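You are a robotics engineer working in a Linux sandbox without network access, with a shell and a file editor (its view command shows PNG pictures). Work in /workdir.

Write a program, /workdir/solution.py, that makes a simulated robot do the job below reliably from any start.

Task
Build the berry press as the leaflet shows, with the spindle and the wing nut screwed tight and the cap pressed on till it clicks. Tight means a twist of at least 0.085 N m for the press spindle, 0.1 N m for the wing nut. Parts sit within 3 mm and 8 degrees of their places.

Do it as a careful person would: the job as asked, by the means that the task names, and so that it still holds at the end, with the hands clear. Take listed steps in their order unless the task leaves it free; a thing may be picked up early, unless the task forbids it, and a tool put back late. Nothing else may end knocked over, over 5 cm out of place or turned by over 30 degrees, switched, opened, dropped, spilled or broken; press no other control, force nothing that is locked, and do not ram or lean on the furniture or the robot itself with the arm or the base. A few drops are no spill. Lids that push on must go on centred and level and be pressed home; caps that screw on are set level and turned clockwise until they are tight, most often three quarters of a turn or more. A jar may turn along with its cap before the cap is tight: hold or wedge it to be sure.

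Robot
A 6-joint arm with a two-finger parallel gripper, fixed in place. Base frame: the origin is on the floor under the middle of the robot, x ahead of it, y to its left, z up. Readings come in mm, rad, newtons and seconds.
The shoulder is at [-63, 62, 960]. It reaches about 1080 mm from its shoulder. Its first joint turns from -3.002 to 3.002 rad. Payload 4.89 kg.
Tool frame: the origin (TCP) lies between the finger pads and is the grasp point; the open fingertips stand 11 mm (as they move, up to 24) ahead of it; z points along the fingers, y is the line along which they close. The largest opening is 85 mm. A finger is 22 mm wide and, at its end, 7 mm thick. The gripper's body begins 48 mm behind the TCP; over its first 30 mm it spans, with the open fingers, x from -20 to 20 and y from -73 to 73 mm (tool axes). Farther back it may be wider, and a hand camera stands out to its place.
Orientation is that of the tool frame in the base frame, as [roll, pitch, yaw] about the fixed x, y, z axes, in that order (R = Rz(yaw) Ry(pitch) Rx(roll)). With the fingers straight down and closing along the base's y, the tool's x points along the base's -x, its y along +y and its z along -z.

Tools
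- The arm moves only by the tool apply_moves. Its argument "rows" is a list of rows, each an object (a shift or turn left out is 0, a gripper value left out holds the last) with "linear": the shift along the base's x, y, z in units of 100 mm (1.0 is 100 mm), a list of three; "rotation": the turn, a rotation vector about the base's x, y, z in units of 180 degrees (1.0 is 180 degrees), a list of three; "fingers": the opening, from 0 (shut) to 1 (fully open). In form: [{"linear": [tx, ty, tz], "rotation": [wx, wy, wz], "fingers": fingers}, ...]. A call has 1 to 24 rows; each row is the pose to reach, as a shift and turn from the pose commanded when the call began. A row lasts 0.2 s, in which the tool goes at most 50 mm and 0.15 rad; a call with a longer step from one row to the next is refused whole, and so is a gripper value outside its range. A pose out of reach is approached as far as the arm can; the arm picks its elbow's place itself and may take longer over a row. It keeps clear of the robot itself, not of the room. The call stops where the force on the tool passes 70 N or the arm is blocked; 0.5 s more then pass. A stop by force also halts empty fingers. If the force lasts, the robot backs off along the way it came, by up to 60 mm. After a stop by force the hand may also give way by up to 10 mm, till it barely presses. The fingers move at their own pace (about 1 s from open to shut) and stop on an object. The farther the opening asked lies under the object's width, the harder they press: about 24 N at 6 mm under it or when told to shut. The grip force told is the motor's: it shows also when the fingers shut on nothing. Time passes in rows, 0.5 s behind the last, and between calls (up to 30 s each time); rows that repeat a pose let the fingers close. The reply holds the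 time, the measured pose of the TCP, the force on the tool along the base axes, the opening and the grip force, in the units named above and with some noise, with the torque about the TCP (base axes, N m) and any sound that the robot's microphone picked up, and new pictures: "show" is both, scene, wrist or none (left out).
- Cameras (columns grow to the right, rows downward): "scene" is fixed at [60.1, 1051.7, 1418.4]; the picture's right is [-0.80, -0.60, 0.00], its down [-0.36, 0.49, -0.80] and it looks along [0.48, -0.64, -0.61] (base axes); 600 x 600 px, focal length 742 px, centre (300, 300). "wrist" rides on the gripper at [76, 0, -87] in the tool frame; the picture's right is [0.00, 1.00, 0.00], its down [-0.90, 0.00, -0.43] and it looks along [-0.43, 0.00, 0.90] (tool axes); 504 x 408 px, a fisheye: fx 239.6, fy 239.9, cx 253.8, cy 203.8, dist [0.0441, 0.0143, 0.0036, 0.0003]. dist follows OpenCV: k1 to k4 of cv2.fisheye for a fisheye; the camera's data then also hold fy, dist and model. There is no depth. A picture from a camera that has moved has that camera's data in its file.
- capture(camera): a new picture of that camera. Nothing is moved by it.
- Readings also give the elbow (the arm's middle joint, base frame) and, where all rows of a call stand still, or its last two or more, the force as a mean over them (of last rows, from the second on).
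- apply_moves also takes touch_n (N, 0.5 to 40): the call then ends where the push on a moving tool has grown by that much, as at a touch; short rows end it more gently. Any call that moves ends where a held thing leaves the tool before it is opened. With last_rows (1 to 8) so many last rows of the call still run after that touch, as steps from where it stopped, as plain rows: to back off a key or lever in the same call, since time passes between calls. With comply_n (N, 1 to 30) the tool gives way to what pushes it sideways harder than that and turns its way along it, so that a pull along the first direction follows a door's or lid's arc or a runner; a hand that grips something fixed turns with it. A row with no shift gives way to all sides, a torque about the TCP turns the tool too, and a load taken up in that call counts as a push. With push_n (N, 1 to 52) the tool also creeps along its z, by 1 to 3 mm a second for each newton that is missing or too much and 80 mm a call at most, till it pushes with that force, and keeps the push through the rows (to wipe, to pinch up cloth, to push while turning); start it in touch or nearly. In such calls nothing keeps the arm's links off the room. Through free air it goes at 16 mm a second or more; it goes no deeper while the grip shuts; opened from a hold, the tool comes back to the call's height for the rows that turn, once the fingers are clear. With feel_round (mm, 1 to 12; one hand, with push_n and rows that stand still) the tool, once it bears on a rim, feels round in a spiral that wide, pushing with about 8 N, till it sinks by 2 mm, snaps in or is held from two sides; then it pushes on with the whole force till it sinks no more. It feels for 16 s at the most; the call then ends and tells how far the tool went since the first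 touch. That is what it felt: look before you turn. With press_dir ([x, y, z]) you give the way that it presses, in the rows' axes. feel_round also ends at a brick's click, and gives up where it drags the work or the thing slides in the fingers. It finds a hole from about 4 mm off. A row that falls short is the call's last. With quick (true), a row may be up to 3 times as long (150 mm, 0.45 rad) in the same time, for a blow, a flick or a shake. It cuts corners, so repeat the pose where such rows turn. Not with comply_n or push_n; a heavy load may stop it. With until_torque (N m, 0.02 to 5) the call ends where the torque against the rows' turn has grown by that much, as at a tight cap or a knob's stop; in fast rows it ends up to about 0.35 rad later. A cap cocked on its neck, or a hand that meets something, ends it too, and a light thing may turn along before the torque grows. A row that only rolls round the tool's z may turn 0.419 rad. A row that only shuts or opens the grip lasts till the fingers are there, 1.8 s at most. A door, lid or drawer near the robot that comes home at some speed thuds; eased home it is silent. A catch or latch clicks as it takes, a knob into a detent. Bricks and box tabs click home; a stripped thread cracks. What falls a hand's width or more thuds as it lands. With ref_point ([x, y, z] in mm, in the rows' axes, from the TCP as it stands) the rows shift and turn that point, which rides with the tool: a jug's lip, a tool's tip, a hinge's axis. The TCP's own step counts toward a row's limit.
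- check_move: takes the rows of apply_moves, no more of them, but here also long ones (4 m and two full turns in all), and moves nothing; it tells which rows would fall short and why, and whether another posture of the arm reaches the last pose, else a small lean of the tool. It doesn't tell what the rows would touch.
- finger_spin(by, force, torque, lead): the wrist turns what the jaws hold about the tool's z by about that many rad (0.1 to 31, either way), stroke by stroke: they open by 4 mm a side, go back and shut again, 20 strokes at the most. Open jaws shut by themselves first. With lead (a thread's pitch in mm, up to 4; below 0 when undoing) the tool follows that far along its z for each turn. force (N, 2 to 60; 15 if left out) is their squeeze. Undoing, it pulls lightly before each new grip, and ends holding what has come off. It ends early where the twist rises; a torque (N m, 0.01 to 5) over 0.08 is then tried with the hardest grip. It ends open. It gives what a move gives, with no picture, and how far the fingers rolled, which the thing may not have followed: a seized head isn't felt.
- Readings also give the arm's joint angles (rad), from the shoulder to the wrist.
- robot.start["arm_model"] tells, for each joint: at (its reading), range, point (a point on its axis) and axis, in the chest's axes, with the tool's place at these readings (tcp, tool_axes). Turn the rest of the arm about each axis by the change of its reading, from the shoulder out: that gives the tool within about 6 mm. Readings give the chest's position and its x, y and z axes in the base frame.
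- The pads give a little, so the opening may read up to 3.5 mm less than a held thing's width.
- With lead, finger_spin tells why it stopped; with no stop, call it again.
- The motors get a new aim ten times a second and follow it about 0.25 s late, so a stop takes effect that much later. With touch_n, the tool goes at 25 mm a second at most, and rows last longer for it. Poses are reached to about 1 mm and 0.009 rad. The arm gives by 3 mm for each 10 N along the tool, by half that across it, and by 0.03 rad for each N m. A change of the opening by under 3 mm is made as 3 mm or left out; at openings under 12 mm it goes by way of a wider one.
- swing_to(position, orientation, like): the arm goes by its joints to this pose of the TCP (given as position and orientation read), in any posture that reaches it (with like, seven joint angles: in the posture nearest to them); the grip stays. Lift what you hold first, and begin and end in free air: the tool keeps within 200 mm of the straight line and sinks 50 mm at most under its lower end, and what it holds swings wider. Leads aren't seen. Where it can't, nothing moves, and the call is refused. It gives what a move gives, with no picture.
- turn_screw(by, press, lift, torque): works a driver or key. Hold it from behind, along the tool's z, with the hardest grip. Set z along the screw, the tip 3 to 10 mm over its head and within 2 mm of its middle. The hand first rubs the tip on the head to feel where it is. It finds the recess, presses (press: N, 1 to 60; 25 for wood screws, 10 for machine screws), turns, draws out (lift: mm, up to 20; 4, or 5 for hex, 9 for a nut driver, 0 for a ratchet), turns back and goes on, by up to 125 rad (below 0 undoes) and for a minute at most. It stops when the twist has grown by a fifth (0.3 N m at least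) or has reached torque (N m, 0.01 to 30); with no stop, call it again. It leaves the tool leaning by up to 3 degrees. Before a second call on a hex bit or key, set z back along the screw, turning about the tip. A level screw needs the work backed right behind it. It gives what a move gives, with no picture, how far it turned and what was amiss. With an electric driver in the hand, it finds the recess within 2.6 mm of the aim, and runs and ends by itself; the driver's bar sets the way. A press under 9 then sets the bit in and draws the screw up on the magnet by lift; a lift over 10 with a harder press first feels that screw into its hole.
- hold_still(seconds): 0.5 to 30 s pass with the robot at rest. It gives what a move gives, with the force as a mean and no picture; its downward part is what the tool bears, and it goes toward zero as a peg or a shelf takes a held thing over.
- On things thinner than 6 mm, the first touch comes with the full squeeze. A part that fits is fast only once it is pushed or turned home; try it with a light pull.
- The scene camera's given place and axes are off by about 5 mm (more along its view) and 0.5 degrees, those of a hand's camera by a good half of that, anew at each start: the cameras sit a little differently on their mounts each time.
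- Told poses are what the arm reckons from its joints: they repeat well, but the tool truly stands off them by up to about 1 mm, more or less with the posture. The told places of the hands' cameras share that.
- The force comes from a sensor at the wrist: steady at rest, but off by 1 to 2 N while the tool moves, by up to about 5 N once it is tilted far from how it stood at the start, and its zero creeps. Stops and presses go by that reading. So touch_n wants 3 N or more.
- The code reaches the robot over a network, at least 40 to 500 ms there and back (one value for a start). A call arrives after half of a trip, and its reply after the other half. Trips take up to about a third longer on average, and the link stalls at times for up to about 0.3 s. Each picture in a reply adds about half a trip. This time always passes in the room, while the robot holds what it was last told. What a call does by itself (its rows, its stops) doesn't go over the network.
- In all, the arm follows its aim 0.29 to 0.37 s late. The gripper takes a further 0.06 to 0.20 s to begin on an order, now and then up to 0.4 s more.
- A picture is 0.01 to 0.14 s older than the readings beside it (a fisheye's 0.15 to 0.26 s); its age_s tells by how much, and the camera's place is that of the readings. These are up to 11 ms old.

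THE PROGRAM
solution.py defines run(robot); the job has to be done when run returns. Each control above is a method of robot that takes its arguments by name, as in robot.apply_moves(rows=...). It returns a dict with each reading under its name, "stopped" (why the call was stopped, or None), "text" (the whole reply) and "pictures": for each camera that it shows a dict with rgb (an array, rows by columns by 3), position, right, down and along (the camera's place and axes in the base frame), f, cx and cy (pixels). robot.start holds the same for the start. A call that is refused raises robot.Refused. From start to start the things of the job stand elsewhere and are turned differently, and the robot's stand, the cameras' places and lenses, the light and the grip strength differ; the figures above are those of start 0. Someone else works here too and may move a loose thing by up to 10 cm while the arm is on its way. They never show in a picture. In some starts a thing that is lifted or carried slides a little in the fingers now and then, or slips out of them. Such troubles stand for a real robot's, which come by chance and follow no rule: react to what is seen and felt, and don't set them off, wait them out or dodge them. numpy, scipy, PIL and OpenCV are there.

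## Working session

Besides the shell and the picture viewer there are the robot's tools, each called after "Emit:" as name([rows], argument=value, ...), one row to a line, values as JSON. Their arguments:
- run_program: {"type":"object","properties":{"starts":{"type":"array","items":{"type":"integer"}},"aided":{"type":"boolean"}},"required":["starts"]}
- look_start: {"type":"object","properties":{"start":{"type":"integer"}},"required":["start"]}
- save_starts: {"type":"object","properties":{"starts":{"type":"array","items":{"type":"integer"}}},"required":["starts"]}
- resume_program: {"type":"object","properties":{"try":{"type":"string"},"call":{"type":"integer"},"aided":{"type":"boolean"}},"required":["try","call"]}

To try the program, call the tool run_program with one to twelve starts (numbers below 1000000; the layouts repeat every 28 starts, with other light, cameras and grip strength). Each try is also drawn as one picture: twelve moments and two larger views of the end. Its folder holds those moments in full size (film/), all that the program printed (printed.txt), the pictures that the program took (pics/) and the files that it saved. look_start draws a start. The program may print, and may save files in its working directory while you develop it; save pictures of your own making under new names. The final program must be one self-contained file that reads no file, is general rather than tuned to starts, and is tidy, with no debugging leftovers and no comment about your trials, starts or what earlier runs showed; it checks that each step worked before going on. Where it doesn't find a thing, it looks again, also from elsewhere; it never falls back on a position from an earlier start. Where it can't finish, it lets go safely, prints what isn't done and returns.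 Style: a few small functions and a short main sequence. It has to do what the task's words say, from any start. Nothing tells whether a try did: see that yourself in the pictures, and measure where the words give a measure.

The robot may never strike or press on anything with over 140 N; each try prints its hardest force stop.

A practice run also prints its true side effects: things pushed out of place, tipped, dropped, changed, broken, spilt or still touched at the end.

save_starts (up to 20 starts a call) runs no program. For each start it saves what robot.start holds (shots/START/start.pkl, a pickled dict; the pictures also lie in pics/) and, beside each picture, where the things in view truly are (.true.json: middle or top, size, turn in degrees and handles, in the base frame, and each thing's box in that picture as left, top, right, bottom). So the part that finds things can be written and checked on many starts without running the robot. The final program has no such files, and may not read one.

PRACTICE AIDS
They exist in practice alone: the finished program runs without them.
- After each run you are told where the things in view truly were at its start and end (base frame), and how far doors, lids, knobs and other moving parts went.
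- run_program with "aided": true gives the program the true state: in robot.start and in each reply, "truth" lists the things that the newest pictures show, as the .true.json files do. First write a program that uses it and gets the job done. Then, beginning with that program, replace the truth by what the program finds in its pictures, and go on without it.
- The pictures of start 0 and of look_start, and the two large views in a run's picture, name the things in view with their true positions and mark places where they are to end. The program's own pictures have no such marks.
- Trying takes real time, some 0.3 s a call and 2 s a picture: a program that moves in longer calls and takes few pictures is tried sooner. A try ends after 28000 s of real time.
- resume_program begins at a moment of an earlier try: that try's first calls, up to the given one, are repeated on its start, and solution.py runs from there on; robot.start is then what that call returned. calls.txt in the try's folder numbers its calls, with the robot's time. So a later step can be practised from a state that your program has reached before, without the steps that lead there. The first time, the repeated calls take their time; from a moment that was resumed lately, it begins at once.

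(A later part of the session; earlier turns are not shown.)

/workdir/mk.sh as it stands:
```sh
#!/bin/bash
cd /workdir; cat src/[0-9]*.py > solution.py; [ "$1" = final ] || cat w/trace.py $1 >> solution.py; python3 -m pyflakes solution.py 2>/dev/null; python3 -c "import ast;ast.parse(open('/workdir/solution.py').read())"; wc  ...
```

Emit:
run_program(starts=[140,149,150,154,160,162,164,166,142,146,158,165])

```text
start 140: the program ran to its end; ended at 1202 s after 516 calls; force stops 0; side effects: none; picture: runs/032_start140/film.png
truly, at the start (base frame, mm): iron press pan middle [494.0, 429.0, 769.0], turned 26.0 degrees; oak stave middle [413.0, 750.0, 785.0], turned 1.0 degrees; oak stave middle [414.0, 705.0, 785.0], turned 1.0 degrees; oak stave middle [414.0, 660.0, 785.0], turned 1.0 degrees; oak stave middle [415.0, 615.0, 785.0], turned 1.0 degrees; oak stave middle [416.0, 570.0, 785.0], turned 1.0 degrees; oak stave middle [473.0, 751.0, 785.0], turned 1.0 degrees; oak stave middle [474.0, 706.0, 785.0], turned 1.0 degrees; oak stave middle [474.0, 661.0, 785.0], turned 1.0 degrees; oak stave middle [475.0, 616.0, 785.0], turned 1.0 degrees; oak stave middle [476.0, 571.0, 785.0], turned 1.0 degrees; steel hoop middle [584.0, 663.0, 757.0], turned -89.0 degrees; pressing plate middle [602.0, 163.0, 783.0], turned -89.0 degrees; pressing block middle [496.0, 256.0, 757.0], turned -89.0 degrees; pressing block middle [394.0, 250.0, 757.0], turned -7.0 degrees; thrust washer middle [604.0, 58.0, 754.0], turned -32.0 degrees
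truly, at the end (base frame, mm): iron press pan middle [495.0, 430.0, 769.0], turned 26.0 degrees; oak stave middle [484.0, 487.0, 809.0], turned 8.0 degrees; oak stave middle [468.0, 396.0, 809.0], turned -28.0 degrees; oak stave middle [513.0, 482.0, 809.0], turned -28.0 degrees; oak stave middle [447.0, 417.0, 809.0], turned 116.0 degrees; oak stave middle [539.0, 430.0, 809.0], turned 80.0 degrees; oak stave middle [534.0, 460.0, 809.0], turned 116.0 degrees; oak stave middle [443.0, 447.0, 809.0], turned 80.0 degrees; oak stave middle [524.0, 403.0, 809.0], turned 44.0 degrees; oak stave middle [457.0, 473.0, 809.0], turned 44.0 degrees; oak stave middle [497.0, 391.0, 809.0], turned 8.0 degrees; steel hoop middle [491.0, 440.0, 835.0], turned 26.0 degrees; pressing plate middle [490.0, 438.0, 817.0], turned -67.0 degrees; pressing block middle [491.0, 438.0, 857.0], turned -155.0 degrees; pressing block middle [490.0, 439.0, 871.0], turned 115.0 degrees; thrust washer middle [490.0, 438.0, 882.0], turned 10.0 degrees
Trying again: the plate has moved.
Trying again: the block slipped out of the fingers.
The press is built.

start 149: the program ran to its end; ended at 1335 s after 507 calls; force stops 0; side effects: none; picture: runs/032_start149/film.png
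truly, at the start (base frame, mm): iron press pan middle [393.0, 592.0, 769.0], turned 102.0 degrees; oak stave middle [375.0, 900.0, 785.0], turned 0.0 degrees; oak stave middle [375.0, 855.0, 785.0], turned 0.0 degrees; oak stave middle [375.0, 810.0, 785.0], turned 0.0 degrees; oak stave middle [375.0, 765.0, 785.0], turned 0.0 degrees; oak stave middle [375.0, 720.0, 785.0], turned 0.0 degrees; oak stave middle [435.0, 900.0, 785.0], turned 0.0 degrees; oak stave middle [435.0, 855.0, 785.0], turned 0.0 degrees; oak stave middle [435.0, 810.0, 785.0], turned 0.0 degrees; oak stave middle [435.0, 765.0, 785.0], turned 0.0 degrees; oak stave middle [435.0, 720.0, 785.0], turned 0.0 degrees; steel hoop middle [545.0, 810.0, 757.0], turned -90.0 degrees; pressing plate middle [555.0, 310.0, 783.0], turned -90.0 degrees; pressing block middle [450.0, 405.0, 757.0], turned -90.0 degrees; pressing block middle [345.0, 397.0, 757.0], turned 167.0 degrees; thrust washer middle [373.0, 182.0, 744.0], turned -82.0 degrees
truly, at the end (base frame, mm): iron press pan middle [393.0, 592.0, 769.0], turned 102.0 degrees; oak stave middle [335.0, 595.0, 809.0], turned -96.0 degrees; oak stave middle [419.0, 556.0, 809.0], turned -132.0 degrees; oak stave middle [347.0, 622.0, 809.0], turned 48.0 degrees; oak stave middle [393.0, 542.0, 809.0], turned 12.0 degrees; oak stave middle [403.0, 634.0, 809.0], turned -25.0 degrees; oak stave middle [373.0, 637.0, 809.0], turned 12.0 degrees; oak stave middle [363.0, 545.0, 809.0], turned -24.0 degrees; oak stave middle [425.0, 613.0, 809.0], turned 120.0 degrees; oak stave middle [341.0, 565.0, 809.0], turned 120.0 degrees; oak stave middle [431.0, 584.0, 809.0], turned 84.0 degrees; steel hoop middle [383.0, 589.0, 835.0], turned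 101.0 degrees; pressing plate middle [383.0, 590.0, 817.0], turned -78.0 degrees; pressing block middle [382.0, 590.0, 857.0], turned -78.0 degrees; pressing block middle [383.0, 589.0, 871.0], turned -169.0 degrees; thrust washer middle [383.0, 589.0, 882.0], turned -129.0 degrees
The press is built.

start 150: the program ran to its end; ended at 1172 s after 508 calls; force stops 0; side effects: none; picture: runs/032_start150/film.png
truly, at the start (base frame, mm): iron press pan middle [555.0, 420.0, 769.0], turned -90.0 degrees; oak stave middle [425.0, 750.0, 785.0], turned 0.0 degrees; oak stave middle [425.0, 705.0, 785.0], turned 0.0 degrees; oak stave middle [425.0, 660.0, 785.0], turned 0.0 degrees; oak stave middle [425.0, 615.0, 785.0], turned 0.0 degrees; oak stave middle [425.0, 570.0, 785.0], turned 0.0 degrees; oak stave middle [485.0, 750.0, 785.0], turned 0.0 degrees; oak stave middle [485.0, 705.0, 785.0], turned 0.0 degrees; oak stave middle [485.0, 660.0, 785.0], turned 0.0 degrees; oak stave middle [485.0, 615.0, 785.0], turned 0.0 degrees; oak stave middle [485.0, 570.0, 785.0], turned 0.0 degrees; steel hoop middle [595.0, 660.0, 757.0], turned -90.0 degrees; pressing plate middle [605.0, 160.0, 783.0], turned -90.0 degrees; pressing block middle [390.0, 331.0, 757.0], turned -117.0 degrees; pressing block middle [430.0, 255.0, 757.0], turned -90.0 degrees; thrust washer middle [624.0, 58.0, 754.0], turned 83.0 degrees
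truly, at the end (base frame, mm): iron press pan middle [555.0, 420.0, 769.0], turned -90.0 degrees; oak stave middle [611.0, 405.0, 809.0], turned 72.0 degrees; oak stave middle [536.0, 459.0, 809.0], turned 36.0 degrees; oak stave middle [593.0, 381.0, 809.0], turned 36.0 degrees; oak stave middle [564.0, 469.0, 809.0], turned 0.0 degrees; oak stave middle [536.0, 381.0, 809.0], turned -36.0 degrees; oak stave middle [565.0, 372.0, 809.0], turned 0.0 degrees; oak stave middle [593.0, 460.0, 809.0], turned -36.0 degrees; oak stave middle [519.0, 406.0, 809.0], turned 108.0 degrees; oak stave middle [611.0, 435.0, 809.0], turned 108.0 degrees; oak stave middle [518.0, 435.0, 809.0], turned 72.0 degrees; steel hoop middle [564.0, 421.0, 835.0], turned 90.0 degrees; pressing plate middle [565.0, 421.0, 817.0], turned -60.0 degrees; pressing block middle [564.0, 419.0, 857.0], turned -90.0 degrees; pressing block middle [564.0, 420.0, 871.0], turned 180.0 degrees; thrust washer middle [565.0, 420.0, 882.0], turned 128.0 degrees
The press is built.

start 154: the program ran to its end; ended at 616 s after 310 calls; force stops 0; side effects: none; picture: runs/032_start154/film.png
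truly, at the start (base frame, mm): iron press pan middle [439.0, 578.0, 769.0], turned 43.0 degrees; oak stave middle [325.0, 900.0, 785.0], turned 0.0 degrees; oak stave middle [325.0, 855.0, 785.0], turned 0.0 degrees; oak stave middle [325.0, 810.0, 785.0], turned 0.0 degrees; oak stave middle [325.0, 765.0, 785.0], turned 0.0 degrees; oak stave middle [325.0, 720.0, 785.0], turned 0.0 degrees; oak stave middle [385.0, 900.0, 785.0], turned 0.0 degrees; oak stave middle [385.0, 855.0, 785.0], turned 0.0 degrees; oak stave middle [385.0, 810.0, 785.0], turned 0.0 degrees; oak stave middle [385.0, 765.0, 785.0], turned 0.0 degrees; oak stave middle [385.0, 720.0, 785.0], turned 0.0 degrees; steel hoop middle [495.0, 810.0, 757.0], turned -90.0 degrees; pressing plate middle [505.0, 310.0, 783.0], turned -90.0 degrees; pressing block middle [400.0, 405.0, 757.0], turned -90.0 degrees; pressing block middle [296.0, 385.0, 757.0], turned 37.0 degrees; thrust washer middle [498.0, 138.0, 744.0], turned -102.0 degrees
truly, at the end (base frame, mm): iron press pan middle [439.0, 578.0, 769.0], turned 42.0 degrees; oak stave middle [412.0, 629.0, 809.0], turned 25.0 degrees; oak stave middle [422.0, 538.0, 809.0], turned -12.0 degrees; oak stave middle [474.0, 561.0, 809.0], turned 61.0 degrees; oak stave middle [390.0, 609.0, 809.0], turned 61.0 degrees; oak stave middle [452.0, 540.0, 809.0], turned 25.0 degrees; oak stave middle [468.0, 618.0, 809.0], turned -47.0 degrees; oak stave middle [384.0, 580.0, 809.0], turned -83.0 degrees; oak stave middle [385.0, 810.0, 785.0], turned 0.0 degrees; oak stave middle [442.0, 632.0, 809.0], turned 169.0 degrees; oak stave middle [396.0, 552.0, 809.0], turned 133.0 degrees; steel hoop middle [495.0, 810.0, 757.0], turned -90.0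 degrees; pressing plate middle [505.0, 310.0, 783.0], turned -90.0 degrees; pressing block middle [400.0, 405.0, 757.0], turned -90.0 degrees; pressing block middle [296.0, 385.0, 757.0], turned 37.0 degrees; thrust washer middle [498.0, 138.0, 744.0], turned -102.0 degrees
Trying again: the stave slipped out of the fingers.
Trying again: the arm stopped on its way (None).
Trying again: the arm stopped on its way (None).
Trying again: the arm stopped on its way (None).
Trying again: the arm stopped on its way (None).
Trying again: the arm stopped on its way (None).
Trying again: the arm stopped on its way (None).
Trying again: the arm stopped on its way (None).
Trying again: the arm stopped on its way (None).
Stopped: the stave could not be fitted. Not done: stave, hoop, spindle, plate, block, block, washer, wing nut, cap.

start 160: the program ran to its end; ended at 1097 s after 503 calls; force stops 0; side effects: none; picture: runs/032_start160/film.png
truly, at the start (base frame, mm): iron press pan middle [324.0, 529.0, 769.0], turned 53.0 degrees; oak stave middle [325.0, 850.0, 785.0], turned 0.0 degrees; oak stave middle [325.0, 805.0, 785.0], turned 0.0 degrees; oak stave middle [325.0, 760.0, 785.0], turned 0.0 degrees; oak stave middle [325.0, 715.0, 785.0], turned 0.0 degrees; oak stave middle [325.0, 670.0, 785.0], turned 0.0 degrees; oak stave middle [385.0, 850.0, 785.0], turned 0.0 degrees; oak stave middle [385.0, 805.0, 785.0], turned 0.0 degrees; oak stave middle [385.0, 760.0, 785.0], turned 0.0 degrees; oak stave middle [385.0, 715.0, 785.0], turned 0.0 degrees; oak stave middle [385.0, 670.0, 785.0], turned 0.0 degrees; steel hoop middle [495.0, 760.0, 757.0], turned -90.0 degrees; pressing plate middle [505.0, 260.0, 783.0], turned -90.0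 degrees; pressing block middle [400.0, 355.0, 757.0], turned -90.0 degrees; pressing block middle [330.0, 355.0, 757.0], turned -90.0 degrees; thrust washer middle [400.0, 265.0, 754.0], turned -90.0 degrees
truly, at the end (base frame, mm): iron press pan middle [324.0, 529.0, 769.0], turned 53.0 degrees; oak stave middle [288.0, 575.0, 809.0], turned 35.0 degrees; oak stave middle [315.0, 487.0, 809.0], turned -1.0 degrees; oak stave middle [316.0, 584.0, 809.0], turned -1.0 degrees; oak stave middle [286.0, 497.0, 809.0], turned -37.0 degrees; oak stave middle [362.0, 549.0, 809.0], turned 107.0 degrees; oak stave middle [345.0, 574.0, 809.0], turned -37.0 degrees; oak stave middle [269.0, 521.0, 809.0], turned 107.0 degrees; oak stave middle [361.0, 520.0, 809.0], turned 71.0 degrees; oak stave middle [269.0, 552.0, 809.0], turned 71.0 degrees; oak stave middle [343.0, 496.0, 809.0], turned 35.0 degrees; steel hoop middle [315.0, 536.0, 835.0], turned 53.0 degrees; pressing plate middle [316.0, 535.0, 817.0], turned -67.0 degrees; pressing block middle [315.0, 535.0, 857.0], turned -126.0 degrees; pressing block middle [315.0, 535.0, 871.0], turned 144.0 degrees; thrust washer middle [315.0, 536.0, 882.0], turned -69.0 degrees
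The press is built.

start 162: the program ran to its end; ended at 1261 s after 525 calls; force stops 0; side effects: none; picture: runs/032_start162/film.png
truly, at the start (base frame, mm): iron press pan middle [362.0, 542.0, 769.0], turned 13.0 degrees; oak stave middle [325.0, 850.0, 785.0], turned 0.0 degrees; oak stave middle [325.0, 805.0, 785.0], turned 0.0 degrees; oak stave middle [325.0, 760.0, 785.0], turned 0.0 degrees; oak stave middle [325.0, 715.0, 785.0], turned 0.0 degrees; oak stave middle [325.0, 670.0, 785.0], turned 0.0 degrees; oak stave middle [385.0, 850.0, 785.0], turned 0.0 degrees; oak stave middle [385.0, 805.0, 785.0], turned 0.0 degrees; oak stave middle [385.0, 760.0, 785.0], turned 0.0 degrees; oak stave middle [385.0, 715.0, 785.0], turned 0.0 degrees; oak stave middle [385.0, 670.0, 785.0], turned 0.0 degrees; steel hoop middle [495.0, 760.0, 757.0], turned -90.0 degrees; pressing plate middle [505.0, 260.0, 783.0], turned -90.0 degrees; pressing block middle [400.0, 355.0, 757.0], turned -90.0 degrees; pressing block middle [300.0, 369.0, 757.0], turned 1.0 degrees; thrust washer middle [425.0, 95.0, 744.0], turned -87.0 degrees
truly, at the end (base frame, mm): iron press pan middle [362.0, 543.0, 769.0], turned 13.0 degrees; oak stave middle [327.0, 516.0, 809.0], turned 139.0 degrees; oak stave middle [392.0, 590.0, 809.0], turned 139.0 degrees; oak stave middle [312.0, 542.0, 809.0], turned 103.0 degrees; oak stave middle [404.0, 534.0, 809.0], turned 67.0 degrees; oak stave middle [407.0, 563.0, 809.0], turned -77.0 degrees; oak stave middle [315.0, 572.0, 809.0], turned 67.0 degrees; oak stave middle [385.0, 511.0, 809.0], turned 31.0 degrees; oak stave middle [335.0, 595.0, 809.0], turned 31.0 degrees; oak stave middle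 [355.0, 504.0, 809.0], turned -5.0 degrees; steel hoop middle [360.0, 553.0, 835.0], turned 13.0 degrees; pressing plate middle [360.0, 553.0, 817.0], turned -77.0 degrees; pressing block middle [359.0, 553.0, 857.0], turned -167.0 degrees; pressing block middle [360.0, 553.0, 871.0], turned 102.0 degrees; thrust washer middle [359.0, 552.0, 882.0], turned -43.0 degrees; wing nut middle [360.0, 552.0, 894.0], turned -112.0 degrees
The press is built.

start 164: the program ran to its end; ended at 1442 s after 611 calls; force stops 1, the hardest at 70 N; side effects: none; picture: runs/032_start164/film.png
truly, at the start (base frame, mm): iron press pan middle [472.0, 541.0, 769.0], turned -173.0 degrees; oak stave middle [375.0, 850.0, 785.0], turned 0.0 degrees; oak stave middle [375.0, 805.0, 785.0], turned 0.0 degrees; oak stave middle [375.0, 760.0, 785.0], turned 0.0 degrees; oak stave middle [375.0, 715.0, 785.0], turned 0.0 degrees; oak stave middle [375.0, 670.0, 785.0], turned 0.0 degrees; oak stave middle [435.0, 850.0, 785.0], turned 0.0 degrees; oak stave middle [435.0, 805.0, 785.0], turned 0.0 degrees; oak stave middle [435.0, 760.0, 785.0], turned 0.0 degrees; oak stave middle [435.0, 715.0, 785.0], turned 0.0 degrees; oak stave middle [435.0, 670.0, 785.0], turned 0.0 degrees; steel hoop middle [545.0, 760.0, 757.0], turned -90.0 degrees; pressing plate middle [555.0, 260.0, 783.0], turned -90.0 degrees; pressing block middle [450.0, 355.0, 757.0], turned -90.0 degrees; pressing block middle [380.0, 355.0, 757.0], turned -90.0 degrees; thrust washer middle [369.0, 235.0, 754.0], turned 102.0 degrees
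truly, at the end (base frame, mm): iron press pan middle [472.0, 541.0, 769.0], turned -173.0 degrees; oak stave middle [464.0, 483.0, 809.0], turned -11.0 degrees; oak stave middle [431.0, 554.0, 809.0], turned -119.0 degrees; oak stave middle [453.0, 574.0, 809.0], turned 25.0 degrees; oak stave middle [493.0, 486.0, 809.0], turned 24.0 degrees; oak stave middle [483.0, 578.0, 809.0], turned -12.0 degrees; oak stave middle [425.0, 525.0, 809.0], turned -83.0 degrees; oak stave middle [516.0, 507.0, 809.0], turned 61.0 degrees; oak stave middle [509.0, 563.0, 809.0], turned -48.0 degrees; oak stave middle [437.0, 498.0, 809.0], turned -47.0 degrees; oak stave middle [522.0, 536.0, 809.0], turned 96.0 degrees; steel hoop middle [473.0, 530.0, 835.0], turned 6.0 degrees; pressing plate middle [473.0, 531.0, 817.0], turned -54.0 degrees; pressing block middle [473.0, 531.0, 857.0], turned -174.0 degrees; pressing block middle [474.0, 531.0, 871.0], turned -83.0 degrees; thrust washer middle [474.0, 531.0, 882.0], turned 109.0 degrees
Trying again: the stave is not at its seat.
Trying again: the stave has moved.
The press is built.

start 166: the program ran to its end; ended at 1260 s after 577 calls; force stops 0; side effects: none; picture: runs/032_start166/film.png
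truly, at the start (base frame, mm): iron press pan middle [325.0, 554.0, 769.0], turned 81.0 degrees; oak stave middle [325.0, 850.0, 785.0], turned 0.0 degrees; oak stave middle [325.0, 805.0, 785.0], turned 0.0 degrees; oak stave middle [325.0, 760.0, 785.0], turned 0.0 degrees; oak stave middle [325.0, 715.0, 785.0], turned 0.0 degrees; oak stave middle [325.0, 670.0, 785.0], turned 0.0 degrees; oak stave middle [385.0, 850.0, 785.0], turned 0.0 degrees; oak stave middle [385.0, 805.0, 785.0], turned 0.0 degrees; oak stave middle [385.0, 760.0, 785.0], turned 0.0 degrees; oak stave middle [385.0, 715.0, 785.0], turned 0.0 degrees; oak stave middle [385.0, 670.0, 785.0], turned 0.0 degrees; steel hoop middle [495.0, 760.0, 757.0], turned -90.0 degrees; pressing plate middle [505.0, 260.0, 783.0], turned -90.0 degrees; pressing block middle [400.0, 355.0, 757.0], turned -90.0 degrees; pressing block middle [299.0, 343.0, 757.0], turned 125.0 degrees; thrust washer middle [400.0, 265.0, 754.0], turned -90.0 degrees
truly, at the end (base frame, mm): iron press pan middle [324.0, 555.0, 769.0], turned 81.0 degrees; oak stave middle [271.0, 579.0, 809.0], turned 62.0 degrees; oak stave middle [336.0, 513.0, 809.0], turned 27.0 degrees; oak stave middle [293.0, 600.0, 809.0], turned 27.0 degrees; oak stave middle [306.0, 509.0, 809.0], turned -10.0 degrees; oak stave middle [349.0, 591.0, 809.0], turned 135.0 degrees; oak stave middle [323.0, 604.0, 809.0], turned -9.0 degrees; oak stave middle [280.0, 522.0, 809.0], turned 135.0 degrees; oak stave middle [363.0, 564.0, 809.0], turned 99.0 degrees; oak stave middle [266.0, 549.0, 809.0], turned 99.0 degrees; oak stave middle [358.0, 535.0, 809.0], turned 63.0 degrees; steel hoop middle [314.0, 557.0, 835.0], turned 80.0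 degrees; pressing plate middle [315.0, 557.0, 817.0], turned -72.0 degrees; pressing block middle [314.0, 556.0, 857.0], turned -100.0 degrees; pressing block middle [315.0, 556.0, 871.0], turned -10.0 degrees; thrust washer middle [315.0, 557.0, 882.0], turned -67.0 degrees
Trying again: the washer has moved.
Trying again: the wing nut slipped out of the fingers.
The press is built.

start 142: the program ran to its end; ended at 1239 s after 477 calls; force stops 0; side effects: none; picture: runs/032_start142/film.png
truly, at the start (base frame, mm): iron press pan middle [539.0, 530.0, 769.0], turned -60.0 degrees; oak stave middle [475.0, 850.0, 785.0], turned 0.0 degrees; oak stave middle [475.0, 805.0, 785.0], turned 0.0 degrees; oak stave middle [475.0, 760.0, 785.0], turned 0.0 degrees; oak stave middle [475.0, 715.0, 785.0], turned 0.0 degrees; oak stave middle [475.0, 670.0, 785.0], turned 0.0 degrees; oak stave middle [535.0, 850.0, 785.0], turned 0.0 degrees; oak stave middle [535.0, 805.0, 785.0], turned 0.0 degrees; oak stave middle [535.0, 760.0, 785.0], turned 0.0 degrees; oak stave middle [535.0, 715.0, 785.0], turned 0.0 degrees; oak stave middle [535.0, 670.0, 785.0], turned 0.0 degrees; steel hoop middle [645.0, 760.0, 757.0], turned -90.0 degrees; pressing plate middle [628.0, 125.0, 779.0], turned -80.0 degrees; pressing block middle [550.0, 355.0, 757.0], turned -90.0 degrees; pressing block middle [445.0, 359.0, 757.0], turned -133.0 degrees; thrust washer middle [436.0, 296.0, 754.0], turned 14.0 degrees
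truly, at the end (base frame, mm): iron press pan middle [539.0, 530.0, 769.0], turned -60.0 degrees; oak stave middle [595.0, 545.0, 809.0], turned -78.0 degrees; oak stave middle [503.0, 554.0, 809.0], turned -114.0 degrees; oak stave middle [592.0, 515.0, 809.0], turned 66.0 degrees; oak stave middle [523.0, 576.0, 809.0], turned 30.0 degrees; oak stave middle [543.0, 486.0, 809.0], turned -6.0 degrees; oak stave middle [572.0, 492.0, 809.0], turned -150.0 degrees; oak stave middle [553.0, 583.0, 809.0], turned -6.0 degrees; oak stave middle [516.0, 498.0, 809.0], turned -42.0 degrees; oak stave middle [580.0, 570.0, 809.0], turned -42.0 degrees; oak stave middle [500.0, 524.0, 809.0], turned 103.0 degrees; steel hoop middle [548.0, 533.0, 835.0], turned 120.0 degrees; pressing plate middle [548.0, 534.0, 817.0], turned -46.0 degrees; pressing block middle [548.0, 535.0, 857.0], turned -59.0 degrees; pressing block middle [548.0, 535.0, 871.0], turned -150.0 degrees; thrust washer middle [548.0, 534.0, 882.0], turned 44.0 degrees
The press is built.

start 146: the program ran to its end; ended at 1088 s after 477 calls; force stops 0; side effects: none; picture: runs/032_start146/film.png
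truly, at the start (base frame, mm): iron press pan middle [529.0, 539.0, 769.0], turned -63.0 degrees; oak stave middle [475.0, 850.0, 785.0], turned 0.0 degrees; oak stave middle [475.0, 805.0, 785.0], turned 0.0 degrees; oak stave middle [475.0, 760.0, 785.0], turned 0.0 degrees; oak stave middle [475.0, 715.0, 785.0], turned 0.0 degrees; oak stave middle [475.0, 670.0, 785.0], turned 0.0 degrees; oak stave middle [535.0, 850.0, 785.0], turned 0.0 degrees; oak stave middle [535.0, 805.0, 785.0], turned 0.0 degrees; oak stave middle [535.0, 760.0, 785.0], turned 0.0 degrees; oak stave middle [535.0, 715.0, 785.0], turned 0.0 degrees; oak stave middle [535.0, 670.0, 785.0], turned 0.0 degrees; steel hoop middle [645.0, 760.0, 757.0], turned -90.0 degrees; pressing plate middle [655.0, 260.0, 783.0], turned -90.0 degrees; pressing block middle [550.0, 355.0, 757.0], turned -90.0 degrees; pressing block middle [447.0, 385.0, 757.0], turned 28.0 degrees; thrust washer middle [575.0, 77.0, 744.0], turned -22.0 degrees
truly, at the end (base frame, mm): iron press pan middle [529.0, 539.0, 769.0], turned -63.0 degrees; oak stave middle [586.0, 551.0, 809.0], turned -81.0 degrees; oak stave middle [495.0, 566.0, 809.0], turned -118.0 degrees; oak stave middle [581.0, 521.0, 809.0], turned 63.0 degrees; oak stave middle [516.0, 586.0, 809.0], turned 27.0 degrees; oak stave middle [530.0, 496.0, 809.0], turned -9.0 degrees; oak stave middle [560.0, 499.0, 809.0], turned 27.0 degrees; oak stave middle [547.0, 591.0, 809.0], turned -9.0 degrees; oak stave middle [504.0, 510.0, 809.0], turned -45.0 degrees; oak stave middle [573.0, 578.0, 809.0], turned -46.0 degrees; oak stave middle [490.0, 536.0, 809.0], turned 98.0 degrees; steel hoop middle [538.0, 544.0, 835.0], turned 116.0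 degrees; pressing plate middle [538.0, 543.0, 817.0], turned -63.0 degrees; pressing block middle [538.0, 543.0, 857.0], turned -63.0 degrees; pressing block middle [538.0, 543.0, 871.0], turned 26.0 degrees; thrust washer middle [538.0, 543.0, 882.0], turned 3.0 degrees
The press is built.

start 158: the program ran to its end; ended at 1138 s after 488 calls; force stops 0; side effects: none; picture: runs/032_start158/film.png
truly, at the start (base frame, mm): iron press pan middle [424.0, 551.0, 769.0], turned 76.0 degrees; oak stave middle [425.0, 850.0, 785.0], turned 0.0 degrees; oak stave middle [425.0, 805.0, 785.0], turned 0.0 degrees; oak stave middle [425.0, 760.0, 785.0], turned 0.0 degrees; oak stave middle [425.0, 715.0, 785.0], turned 0.0 degrees; oak stave middle [425.0, 670.0, 785.0], turned 0.0 degrees; oak stave middle [485.0, 850.0, 785.0], turned 0.0 degrees; oak stave middle [485.0, 805.0, 785.0], turned 0.0 degrees; oak stave middle [485.0, 760.0, 785.0], turned 0.0 degrees; oak stave middle [485.0, 715.0, 785.0], turned 0.0 degrees; oak stave middle [485.0, 670.0, 785.0], turned 0.0 degrees; steel hoop middle [595.0, 760.0, 757.0], turned -90.0 degrees; pressing plate middle [605.0, 260.0, 783.0], turned -90.0 degrees; pressing block middle [500.0, 355.0, 757.0], turned -90.0 degrees; pressing block middle [395.0, 367.0, 757.0], turned 152.0 degrees; thrust washer middle [500.0, 265.0, 754.0], turned -90.0 degrees
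truly, at the end (base frame, mm): iron press pan middle [424.0, 551.0, 769.0], turned 76.0 degrees; oak stave middle [373.0, 580.0, 809.0], turned -122.0 degrees; oak stave middle [432.0, 509.0, 809.0], turned 22.0 degrees; oak stave middle [396.0, 598.0, 809.0], turned 22.0 degrees; oak stave middle [402.0, 507.0, 809.0], turned -14.0 degrees; oak stave middle [451.0, 585.0, 809.0], turned 130.0 degrees; oak stave middle [426.0, 601.0, 809.0], turned -14.0 degrees; oak stave middle [377.0, 523.0, 809.0], turned -50.0 degrees; oak stave middle [462.0, 557.0, 809.0], turned 94.0 degrees; oak stave middle [366.0, 550.0, 809.0], turned 94.0 degrees; oak stave middle [455.0, 528.0, 809.0], turned 58.0 degrees; steel hoop middle [415.0, 555.0, 835.0], turned 76.0 degrees; pressing plate middle [414.0, 553.0, 817.0], turned -44.0 degrees; pressing block middle [414.0, 553.0, 857.0], turned -105.0 degrees; pressing block middle [414.0, 554.0, 871.0], turned 166.0 degrees; thrust washer middle [414.0, 554.0, 882.0], turned -74.0 degrees
The press is built.

start 165: the program ran to its end; ended at 1156 s after 479 calls; force stops 0; side effects: none; picture: runs/032_start165/film.png
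truly, at the start (base frame, mm): iron press pan middle [467.0, 520.0, 769.0], turned -161.0 degrees; oak stave middle [379.0, 851.0, 785.0], turned 0.0 degrees; oak stave middle [379.0, 806.0, 785.0], turned 0.0 degrees; oak stave middle [378.0, 761.0, 785.0], turned 0.0 degrees; oak stave middle [378.0, 716.0, 785.0], turned 0.0 degrees; oak stave middle [378.0, 671.0, 785.0], turned 0.0 degrees; oak stave middle [439.0, 850.0, 785.0], turned 0.0 degrees; oak stave middle [439.0, 805.0, 785.0], turned 0.0 degrees; oak stave middle [438.0, 760.0, 785.0], turned 0.0 degrees; oak stave middle [438.0, 715.0, 785.0], turned 0.0 degrees; oak stave middle [438.0, 670.0, 785.0], turned 0.0 degrees; steel hoop middle [548.0, 760.0, 757.0], turned -90.0 degrees; pressing plate middle [418.0, 112.0, 778.0], turned 95.0 degrees; pressing block middle [451.0, 355.0, 757.0], turned -90.0 degrees; pressing block middle [381.0, 356.0, 757.0], turned -90.0 degrees; thrust washer middle [354.0, 217.0, 754.0], turned -137.0 degrees
truly, at the end (base frame, mm): iron press pan middle [467.0, 520.0, 769.0], turned -161.0 degrees; oak stave middle [470.0, 462.0, 809.0], turned 1.0 degrees; oak stave middle [497.0, 550.0, 809.0], turned -35.0 degrees; oak stave middle [442.0, 470.0, 809.0], turned -35.0 degrees; oak stave middle [516.0, 526.0, 809.0], turned 109.0 degrees; oak stave middle [423.0, 524.0, 809.0], turned 73.0 degrees; oak stave middle [424.0, 494.0, 809.0], turned -71.0 degrees; oak stave middle [516.0, 496.0, 809.0], turned 73.0 degrees; oak stave middle [440.0, 549.0, 809.0], turned 37.0 degrees; oak stave middle [500.0, 471.0, 809.0], turned 37.0 degrees; oak stave middle [469.0, 558.0, 809.0], turned 1.0 degrees; steel hoop middle [469.0, 510.0, 835.0], turned 19.0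 degrees; pressing plate middle [470.0, 510.0, 817.0], turned 147.0 degrees; pressing block middle [470.0, 510.0, 857.0], turned -161.0 degrees; pressing block middle [470.0, 510.0, 871.0], turned -71.0 degrees; thrust washer middle [469.0, 510.0, 882.0], turned -87.0 degrees
The press is built.
```

```bash
cd /workdir; ls runs/032_start154 runs/032_start154/pics | head -20; ls runs/032_start154/pics | tail -12; tail -50 runs/032_start154/calls.txt | paste - - - - | cut -c1-200
```

```text
runs/032_start154:
calls.txt
film
film.png
pics
printed.txt
solution.py

runs/032_start154/pics:
000_scene.json
000_scene.png
000_wrist.json
000_wrist.png
002_wrist.json
002_wrist.png
005_wrist.json
005_wrist.png
007_wrist.json
007_wrist.png
010_wrist.json
327_wrist.json
327_wrist.png
329_wrist.json
329_wrist.png
335_wrist.json
335_wrist.png
337_wrist.json
337_wrist.png
342_wrist.json
342_wrist.png
344_wrist.json
344_wrist.png
261 561.5 s capture	262 563.0 s apply_moves	263 563.2 s capture	264 565.0 s apply_moves
265 566.0 s apply_moves	266 567.1 s apply_moves	267 568.9 s apply_moves	268 569.1 s capture
269 570.6 s apply_moves	270 570.8 s capture	271 572.5 s apply_moves	272 573.6 s apply_moves
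273 574.8 s apply_moves	274 576.6 s apply_moves	275 576.9 s capture	276 578.4 s apply_moves
277 578.6 s capture	278 580.3 s apply_moves	279 581.4 s apply_moves	280 582.6 s apply_moves
281 584.4 s apply_moves	282 584.6 s capture	283 586.1 s apply_moves	284 586.3 s capture
285 588.0 s apply_moves	286 589.0 s apply_moves	287 590.2 s apply_moves	288 592.0 s apply_moves
289 592.2 s capture	290 593.8 s apply_moves	291 594.0 s capture	292 595.7 s apply_moves
293 596.7 s apply_moves	294 597.9 s apply_moves	295 599.7 s apply_moves	296 599.9 s capture
297 601.4 s apply_moves	298 601.6 s capture	299 603.4 s apply_moves	300 604.4 s apply_moves
301 605.6 s apply_moves	302 607.4 s apply_moves	303 607.6 s capture	304 609.1 s apply_moves
305 609.5 s capture	306 611.3 s apply_moves	307 612.3 s apply_moves	308 613.5 s apply_moves
309 614.5 s apply_moves	310 615.7 s apply_moves		
```

View /workdir/runs/032_start154/film.png

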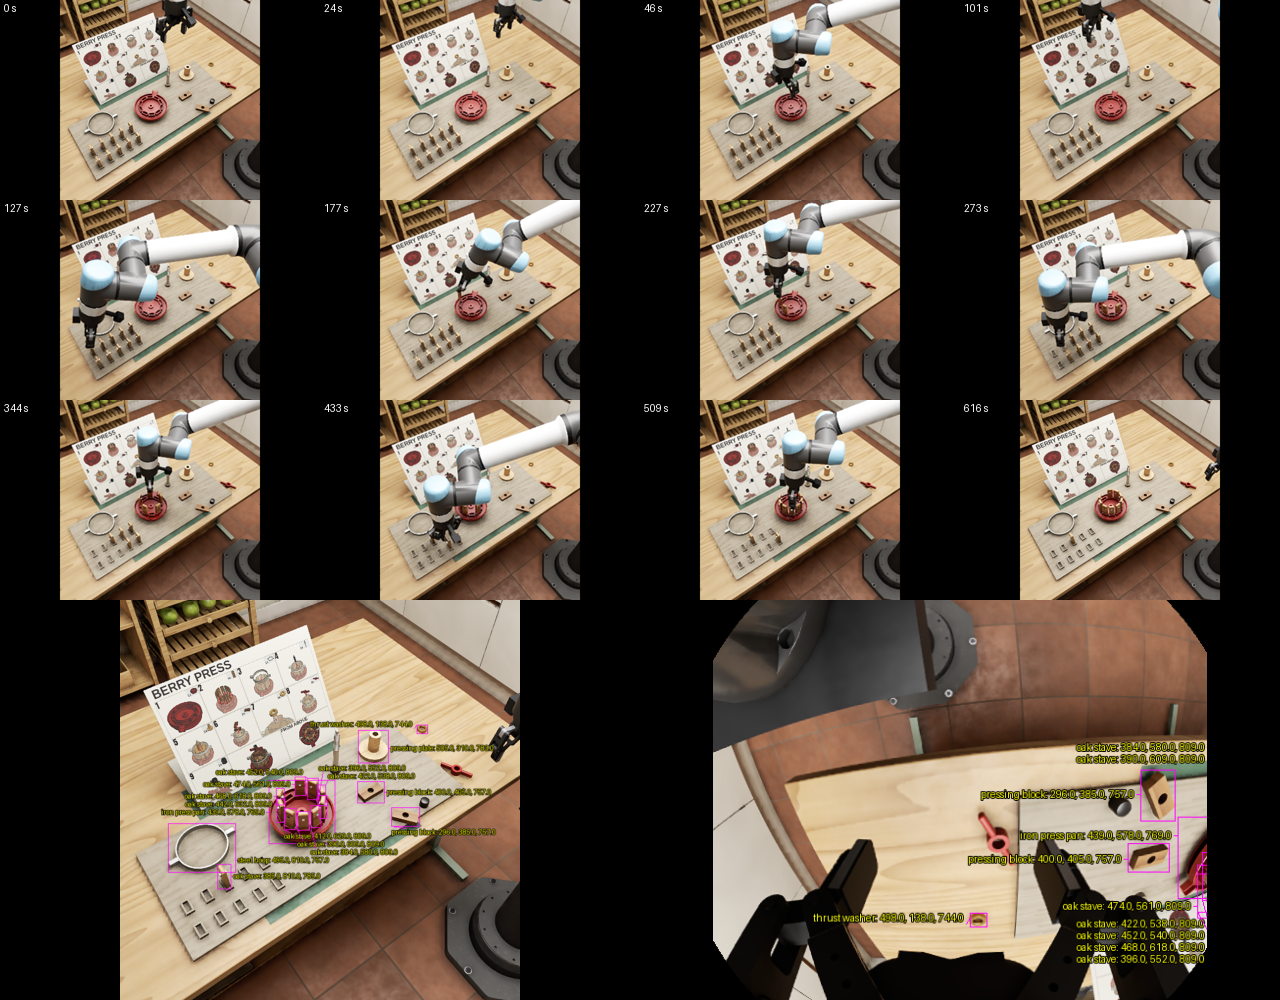

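```bash
cd /workdir && ./mk.sh
```

```text
1377 solution.py
```

Emit:
run_program(starts=[154,164], aided=true)

```text
start 154: the program ran to its end; ended at 1256 s after 533 calls; force stops 0; side effects: none; picture: runs/033_start154/film.png
truly, at the start (base frame, mm): iron press pan middle [439.0, 578.0, 769.0], turned 43.0 degrees; oak stave middle [325.0, 900.0, 785.0], turned 0.0 degrees; oak stave middle [325.0, 855.0, 785.0], turned 0.0 degrees; oak stave middle [325.0, 810.0, 785.0], turned 0.0 degrees; oak stave middle [325.0, 765.0, 785.0], turned 0.0 degrees; oak stave middle [325.0, 720.0, 785.0], turned 0.0 degrees; oak stave middle [385.0, 900.0, 785.0], turned 0.0 degrees; oak stave middle [385.0, 855.0, 785.0], turned 0.0 degrees; oak stave middle [385.0, 810.0, 785.0], turned 0.0 degrees; oak stave middle [385.0, 765.0, 785.0], turned 0.0 degrees; oak stave middle [385.0, 720.0, 785.0], turned 0.0 degrees; steel hoop middle [495.0, 810.0, 757.0], turned -90.0 degrees; pressing plate middle [505.0, 310.0, 783.0], turned -90.0 degrees; pressing block middle [400.0, 405.0, 757.0], turned -90.0 degrees; pressing block middle [296.0, 385.0, 757.0], turned 37.0 degrees; thrust washer middle [498.0, 138.0, 744.0], turned -102.0 degrees
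truly, at the end (base frame, mm): iron press pan middle [439.0, 578.0, 769.0], turned 43.0 degrees; oak stave middle [412.0, 628.0, 809.0], turned 25.0 degrees; oak stave middle [423.0, 537.0, 809.0], turned -11.0 degrees; oak stave middle [442.0, 632.0, 809.0], turned -11.0 degrees; oak stave middle [397.0, 552.0, 809.0], turned 133.0 degrees; oak stave middle [481.0, 590.0, 809.0], turned 97.0 degrees; oak stave middle [469.0, 617.0, 809.0], turned -47.0 degrees; oak stave middle [384.0, 579.0, 809.0], turned -83.0 degrees; oak stave middle [475.0, 560.0, 809.0], turned 60.0 degrees; oak stave middle [390.0, 608.0, 809.0], turned 61.0 degrees; oak stave middle [452.0, 540.0, 809.0], turned 24.0 degrees; steel hoop middle [433.0, 584.0, 835.0], turned 43.0 degrees; pressing plate middle [432.0, 585.0, 817.0], turned -78.0 degrees; pressing block middle [432.0, 586.0, 857.0], turned -136.0 degrees; pressing block middle [432.0, 586.0, 871.0], turned 133.0 degrees; thrust washer middle [432.0, 585.0, 882.0], turned -62.0 degrees
The press is built.

start 164: the program ran to its end; ended at 1310 s after 668 calls; force stops 0; side effects: none; picture: runs/033_start164/film.png
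truly, at the start (base frame, mm): iron press pan middle [472.0, 541.0, 769.0], turned -173.0 degrees; oak stave middle [375.0, 850.0, 785.0], turned 0.0 degrees; oak stave middle [375.0, 805.0, 785.0], turned 0.0 degrees; oak stave middle [375.0, 760.0, 785.0], turned 0.0 degrees; oak stave middle [375.0, 715.0, 785.0], turned 0.0 degrees; oak stave middle [375.0, 670.0, 785.0], turned 0.0 degrees; oak stave middle [435.0, 850.0, 785.0], turned 0.0 degrees; oak stave middle [435.0, 805.0, 785.0], turned 0.0 degrees; oak stave middle [435.0, 760.0, 785.0], turned 0.0 degrees; oak stave middle [435.0, 715.0, 785.0], turned 0.0 degrees; oak stave middle [435.0, 670.0, 785.0], turned 0.0 degrees; steel hoop middle [545.0, 760.0, 757.0], turned -90.0 degrees; pressing plate middle [555.0, 260.0, 783.0], turned -90.0 degrees; pressing block middle [450.0, 355.0, 757.0], turned -90.0 degrees; pressing block middle [380.0, 355.0, 757.0], turned -90.0 degrees; thrust washer middle [369.0, 235.0, 754.0], turned 102.0 degrees
truly, at the end (base frame, mm): iron press pan middle [472.0, 541.0, 769.0], turned -173.0 degrees; oak stave middle [464.0, 483.0, 809.0], turned -11.0 degrees; oak stave middle [438.0, 498.0, 809.0], turned -48.0 degrees; oak stave middle [431.0, 553.0, 810.0], turned 61.0 degrees; oak stave middle [425.0, 525.0, 809.0], turned -83.0 degrees; oak stave middle [453.0, 575.0, 809.0], turned 25.0 degrees; oak stave middle [483.0, 578.0, 809.0], turned -12.0 degrees; steel hoop middle [468.0, 595.0, 804.0], turned -9.0 degrees; pressing plate middle [555.0, 260.0, 783.0], turned -90.0 degrees; pressing block middle [450.0, 355.0, 757.0], turned -90.0 degrees; pressing block middle [380.0, 355.0, 757.0], turned -90.0 degrees; thrust washer middle [369.0,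 235.0, 754.0], turned 102.0 degrees; press spindle middle [560.0, 380.0, 821.0], turned -90.0 degrees; wing nut middle [482.0, 120.0, 748.0], turned -175.0 degrees; spindle cap middle [363.0, 96.0, 750.0], turned 13.0 degrees; berry press board middle [475.0, 520.0, 751.0], turned -90.0 degrees
Trying again: the hoop slipped out of the fingers.
Trying again: the hoop was not found.
Trying again: the hoop was not found.
Trying again: the hoop was not found.
Trying again: the hoop was not found.
Trying again: the hoop was not found.
Trying again: the hoop was not found.
Trying again: the hoop was not found.
Stopped: the hoop could not be fitted. Not done: hoop, spindle, plate, block, block, washer, wing nut, cap.
```

```bash
cd /workdir; head -12 runs/033_start154/trace.txt | cut -c1-200; echo; grep -n -B14 -A22 "hoop slipped" runs/033_start164/trace.txt | cut -c1-260
```

```text
[ 125.7 c57] stock board [426.3 567.7 740. ] yaw -0.1 tilt 0.0 s 0.41 | pan [432.7 584.3 749.8] yaw 42.5 tilt 0.0 s 0.51 mount [ 3.5 -0.6  2.9] [0.3 0.5 0.1]
[ 125.7 c57]    staves 0.36 0.34 0.33 0.31 0.30 0.30 0.29 0.27 0.27 0.25
[ 125.7 c57]    hoop [496. 809. 750.] yaw 89.4 tilt 0.0 s 0.55
[ 125.7 c57]    spindle [510.9 429.4 750.1] yaw 0.0 tilt 0.0 s 0.38
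[ 125.7 c57]    plate [505.7 308.9 749.7] yaw 0.0 tilt 0.0 s 0.66
[ 125.7 c57]    block [296.7 383.8 749.9] yaw 37.3 tilt 0.0 s 0.51
[ 125.7 c57]    block [402.1 403.3 746.8] yaw 90.0 tilt 3.2 s 0.47
[ 125.7 c57]    cap [299.8 320.1 750. ] yaw 0.0 tilt 0.0 s 0.67
[ 125.7 c57]    washer [498.3 137.2 740. ] yaw -178.1 tilt 0.0 s 0.60
[ 125.7 c57]    wing nut [333.7 174.  755.9] yaw -0.0 tilt 0.0 s 0.41
[ 157.1 c61] measure True stave [385.8 899.7 749.8] yaw 89.7 tilt 0.0 s 0.49 d[0.8 0.3 0. ] r[0.  0.  1.2] [0.35, 0.52]
[ 157.1 c61]   grip w 22 yaw 90 lean 23 gap 10.0 | yaw 42 lean 23 gap 10.0 | cost 29 1 0

87-[ 484.3 c217] measure True stave [375.8 669.9 749.9] yaw 89.8 tilt 0.0 s 0.28 d[ 0.3  0.1 -0.1] r[0.  0.  0.3] [0.24, 0.35]
88-[ 484.3 c217]   grip w 9 yaw -0 lean 0 gap 10.0 | yaw 61 lean 0 gap 5.9 | cost 0 1 0
89-[ 489.2 c219]   stayed stave True d[-0.3 -0.3  0. ] r[0.  0.  0.1] s 0.35
90-[ 492.3 c220]   feel -0.0  [-0.1  0.2] F [0.2, -0.1, 0.1] o 22.7
91-[ 499.6 c224]   stayed pan True d[0.  0.3 0. ] r[ 0.   0.  -0.1] s 0.39
92-[ 501.6 c225]   load stave d[-0.8  0.   0.2] tilt 0
93-[ 506.7 c226]   feel 16.3 touch [0.2 0.4] F [-0.1, 0.1, -0.1] o 8.6
94-[ 509.2 c227]    call apply_moves {'push_n': 10, 'press_dir': [0, 0, -1]} stopped: None heard: None [431.9, 555.5, 853.9] F [-0.9, -0.9, 10.2] T [-0.06, 0.07, 0.02] o 8.6 []
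95-[ 518.7 c233]   SITS stave True d[ 0.1 -0.1 -0.1] r[-0.3  0.1  0.1] s 0.47
96-[ 525.0 c237] measure True hoop [545.5 759.6 749.9] yaw 91.0 tilt 0.0 s 0.50 d[0.2 0.2 0. ] r[0.  0.  0.5] [0.54, 0.44]
97-[ 525.0 c237]   grip w 12 yaw -89 lean 0 gap 2.6 | yaw 7 lean 0 gap 7.1 | cost 0 2 28
98-[ 533.4 c240]   stayed hoop True d[-0.2 -0.3  0. ] r[ 0.   0.  -0.1] s 0.56
99-[ 536.3 c241]   feel 0.2  [ 0.  -0.1] F [0.7, 0.3, 0.2] o 26.3
100-[ 544.3 c244]    call apply_moves {} stopped: stopped in row 18: the held thing left the tool; the commanded pose is now the measured one heard: None [544.1, 552.0, 905.1] F [0.4, 0.5, -0.3] T [-0.06, 0.05, 0.0] o 0.0 []
101:Trying again: the hoop slipped out of the fingers.
102-[ 554.8 c250] measure False hoop [551.1 759.7 747.9] yaw 90.1 tilt 2.8 s -0.01 d[ 0.  -5.6 -2.1] r[-1.  -2.6 -0.7] [-0.01, -0.0]
103-Trying again: the hoop was not found.
104-[ 659.4 c310] measure True pan [473.8 530.5 749.8] yaw -173.5 tilt 0.0 s 0.29 d[-0.1 -0.  -0.1] r[ 0.   0.  -0.1] [0.28, 0.29]
105-Trying again: the hoop was not found.
106-[ 768.5 c370] measure True pan [473.9 530.4 749.8] yaw -173.6 tilt 0.0 s 0.29 d[-0.1  0.1  0. ] r[ 0.  0. -0.] [0.27, 0.3]
107-Trying again: the hoop was not found.
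108-[ 878.3 c430] measure True pan [473.7 530.5 749.7] yaw -173.5 tilt 0.0 s 0.29 d[ 0.2 -0.1 -0.1] r[0. 0. 0.] [0.27, 0.3]
109-Trying again: the hoop was not found.
110-[ 985.6 c490] measure True pan [473.7 530.5 749.7] yaw -173.6 tilt 0.0 s 0.29 d[-0.  0.  0.] r[ 0.  0. -0.] [0.28, 0.29]
111-Trying again: the hoop was not found.
112-[1095.6 c550] measure True pan [474.  530.6 749.7] yaw -173.5 tilt 0.0 s 0.30 d[-0.3 -0.1 -0. ] r[0.  0.  0.1] [0.28, 0.31]
113-Trying again: the hoop was not found.
114-[1205.9 c610] measure True pan [473.8 530.4 749.7] yaw -173.5 tilt 0.0 s 0.29 d[0.3 0.1 0. ] r[ 0.  0. -0.] [0.28, 0.31]
115-Trying again: the hoop was not found.
116-Stopped: the hoop could not be fitted. Not done: hoop, spindle, plate, block, block, washer, wing nut, cap.
117-[1310.0 c668] cpu 173 views 282
```

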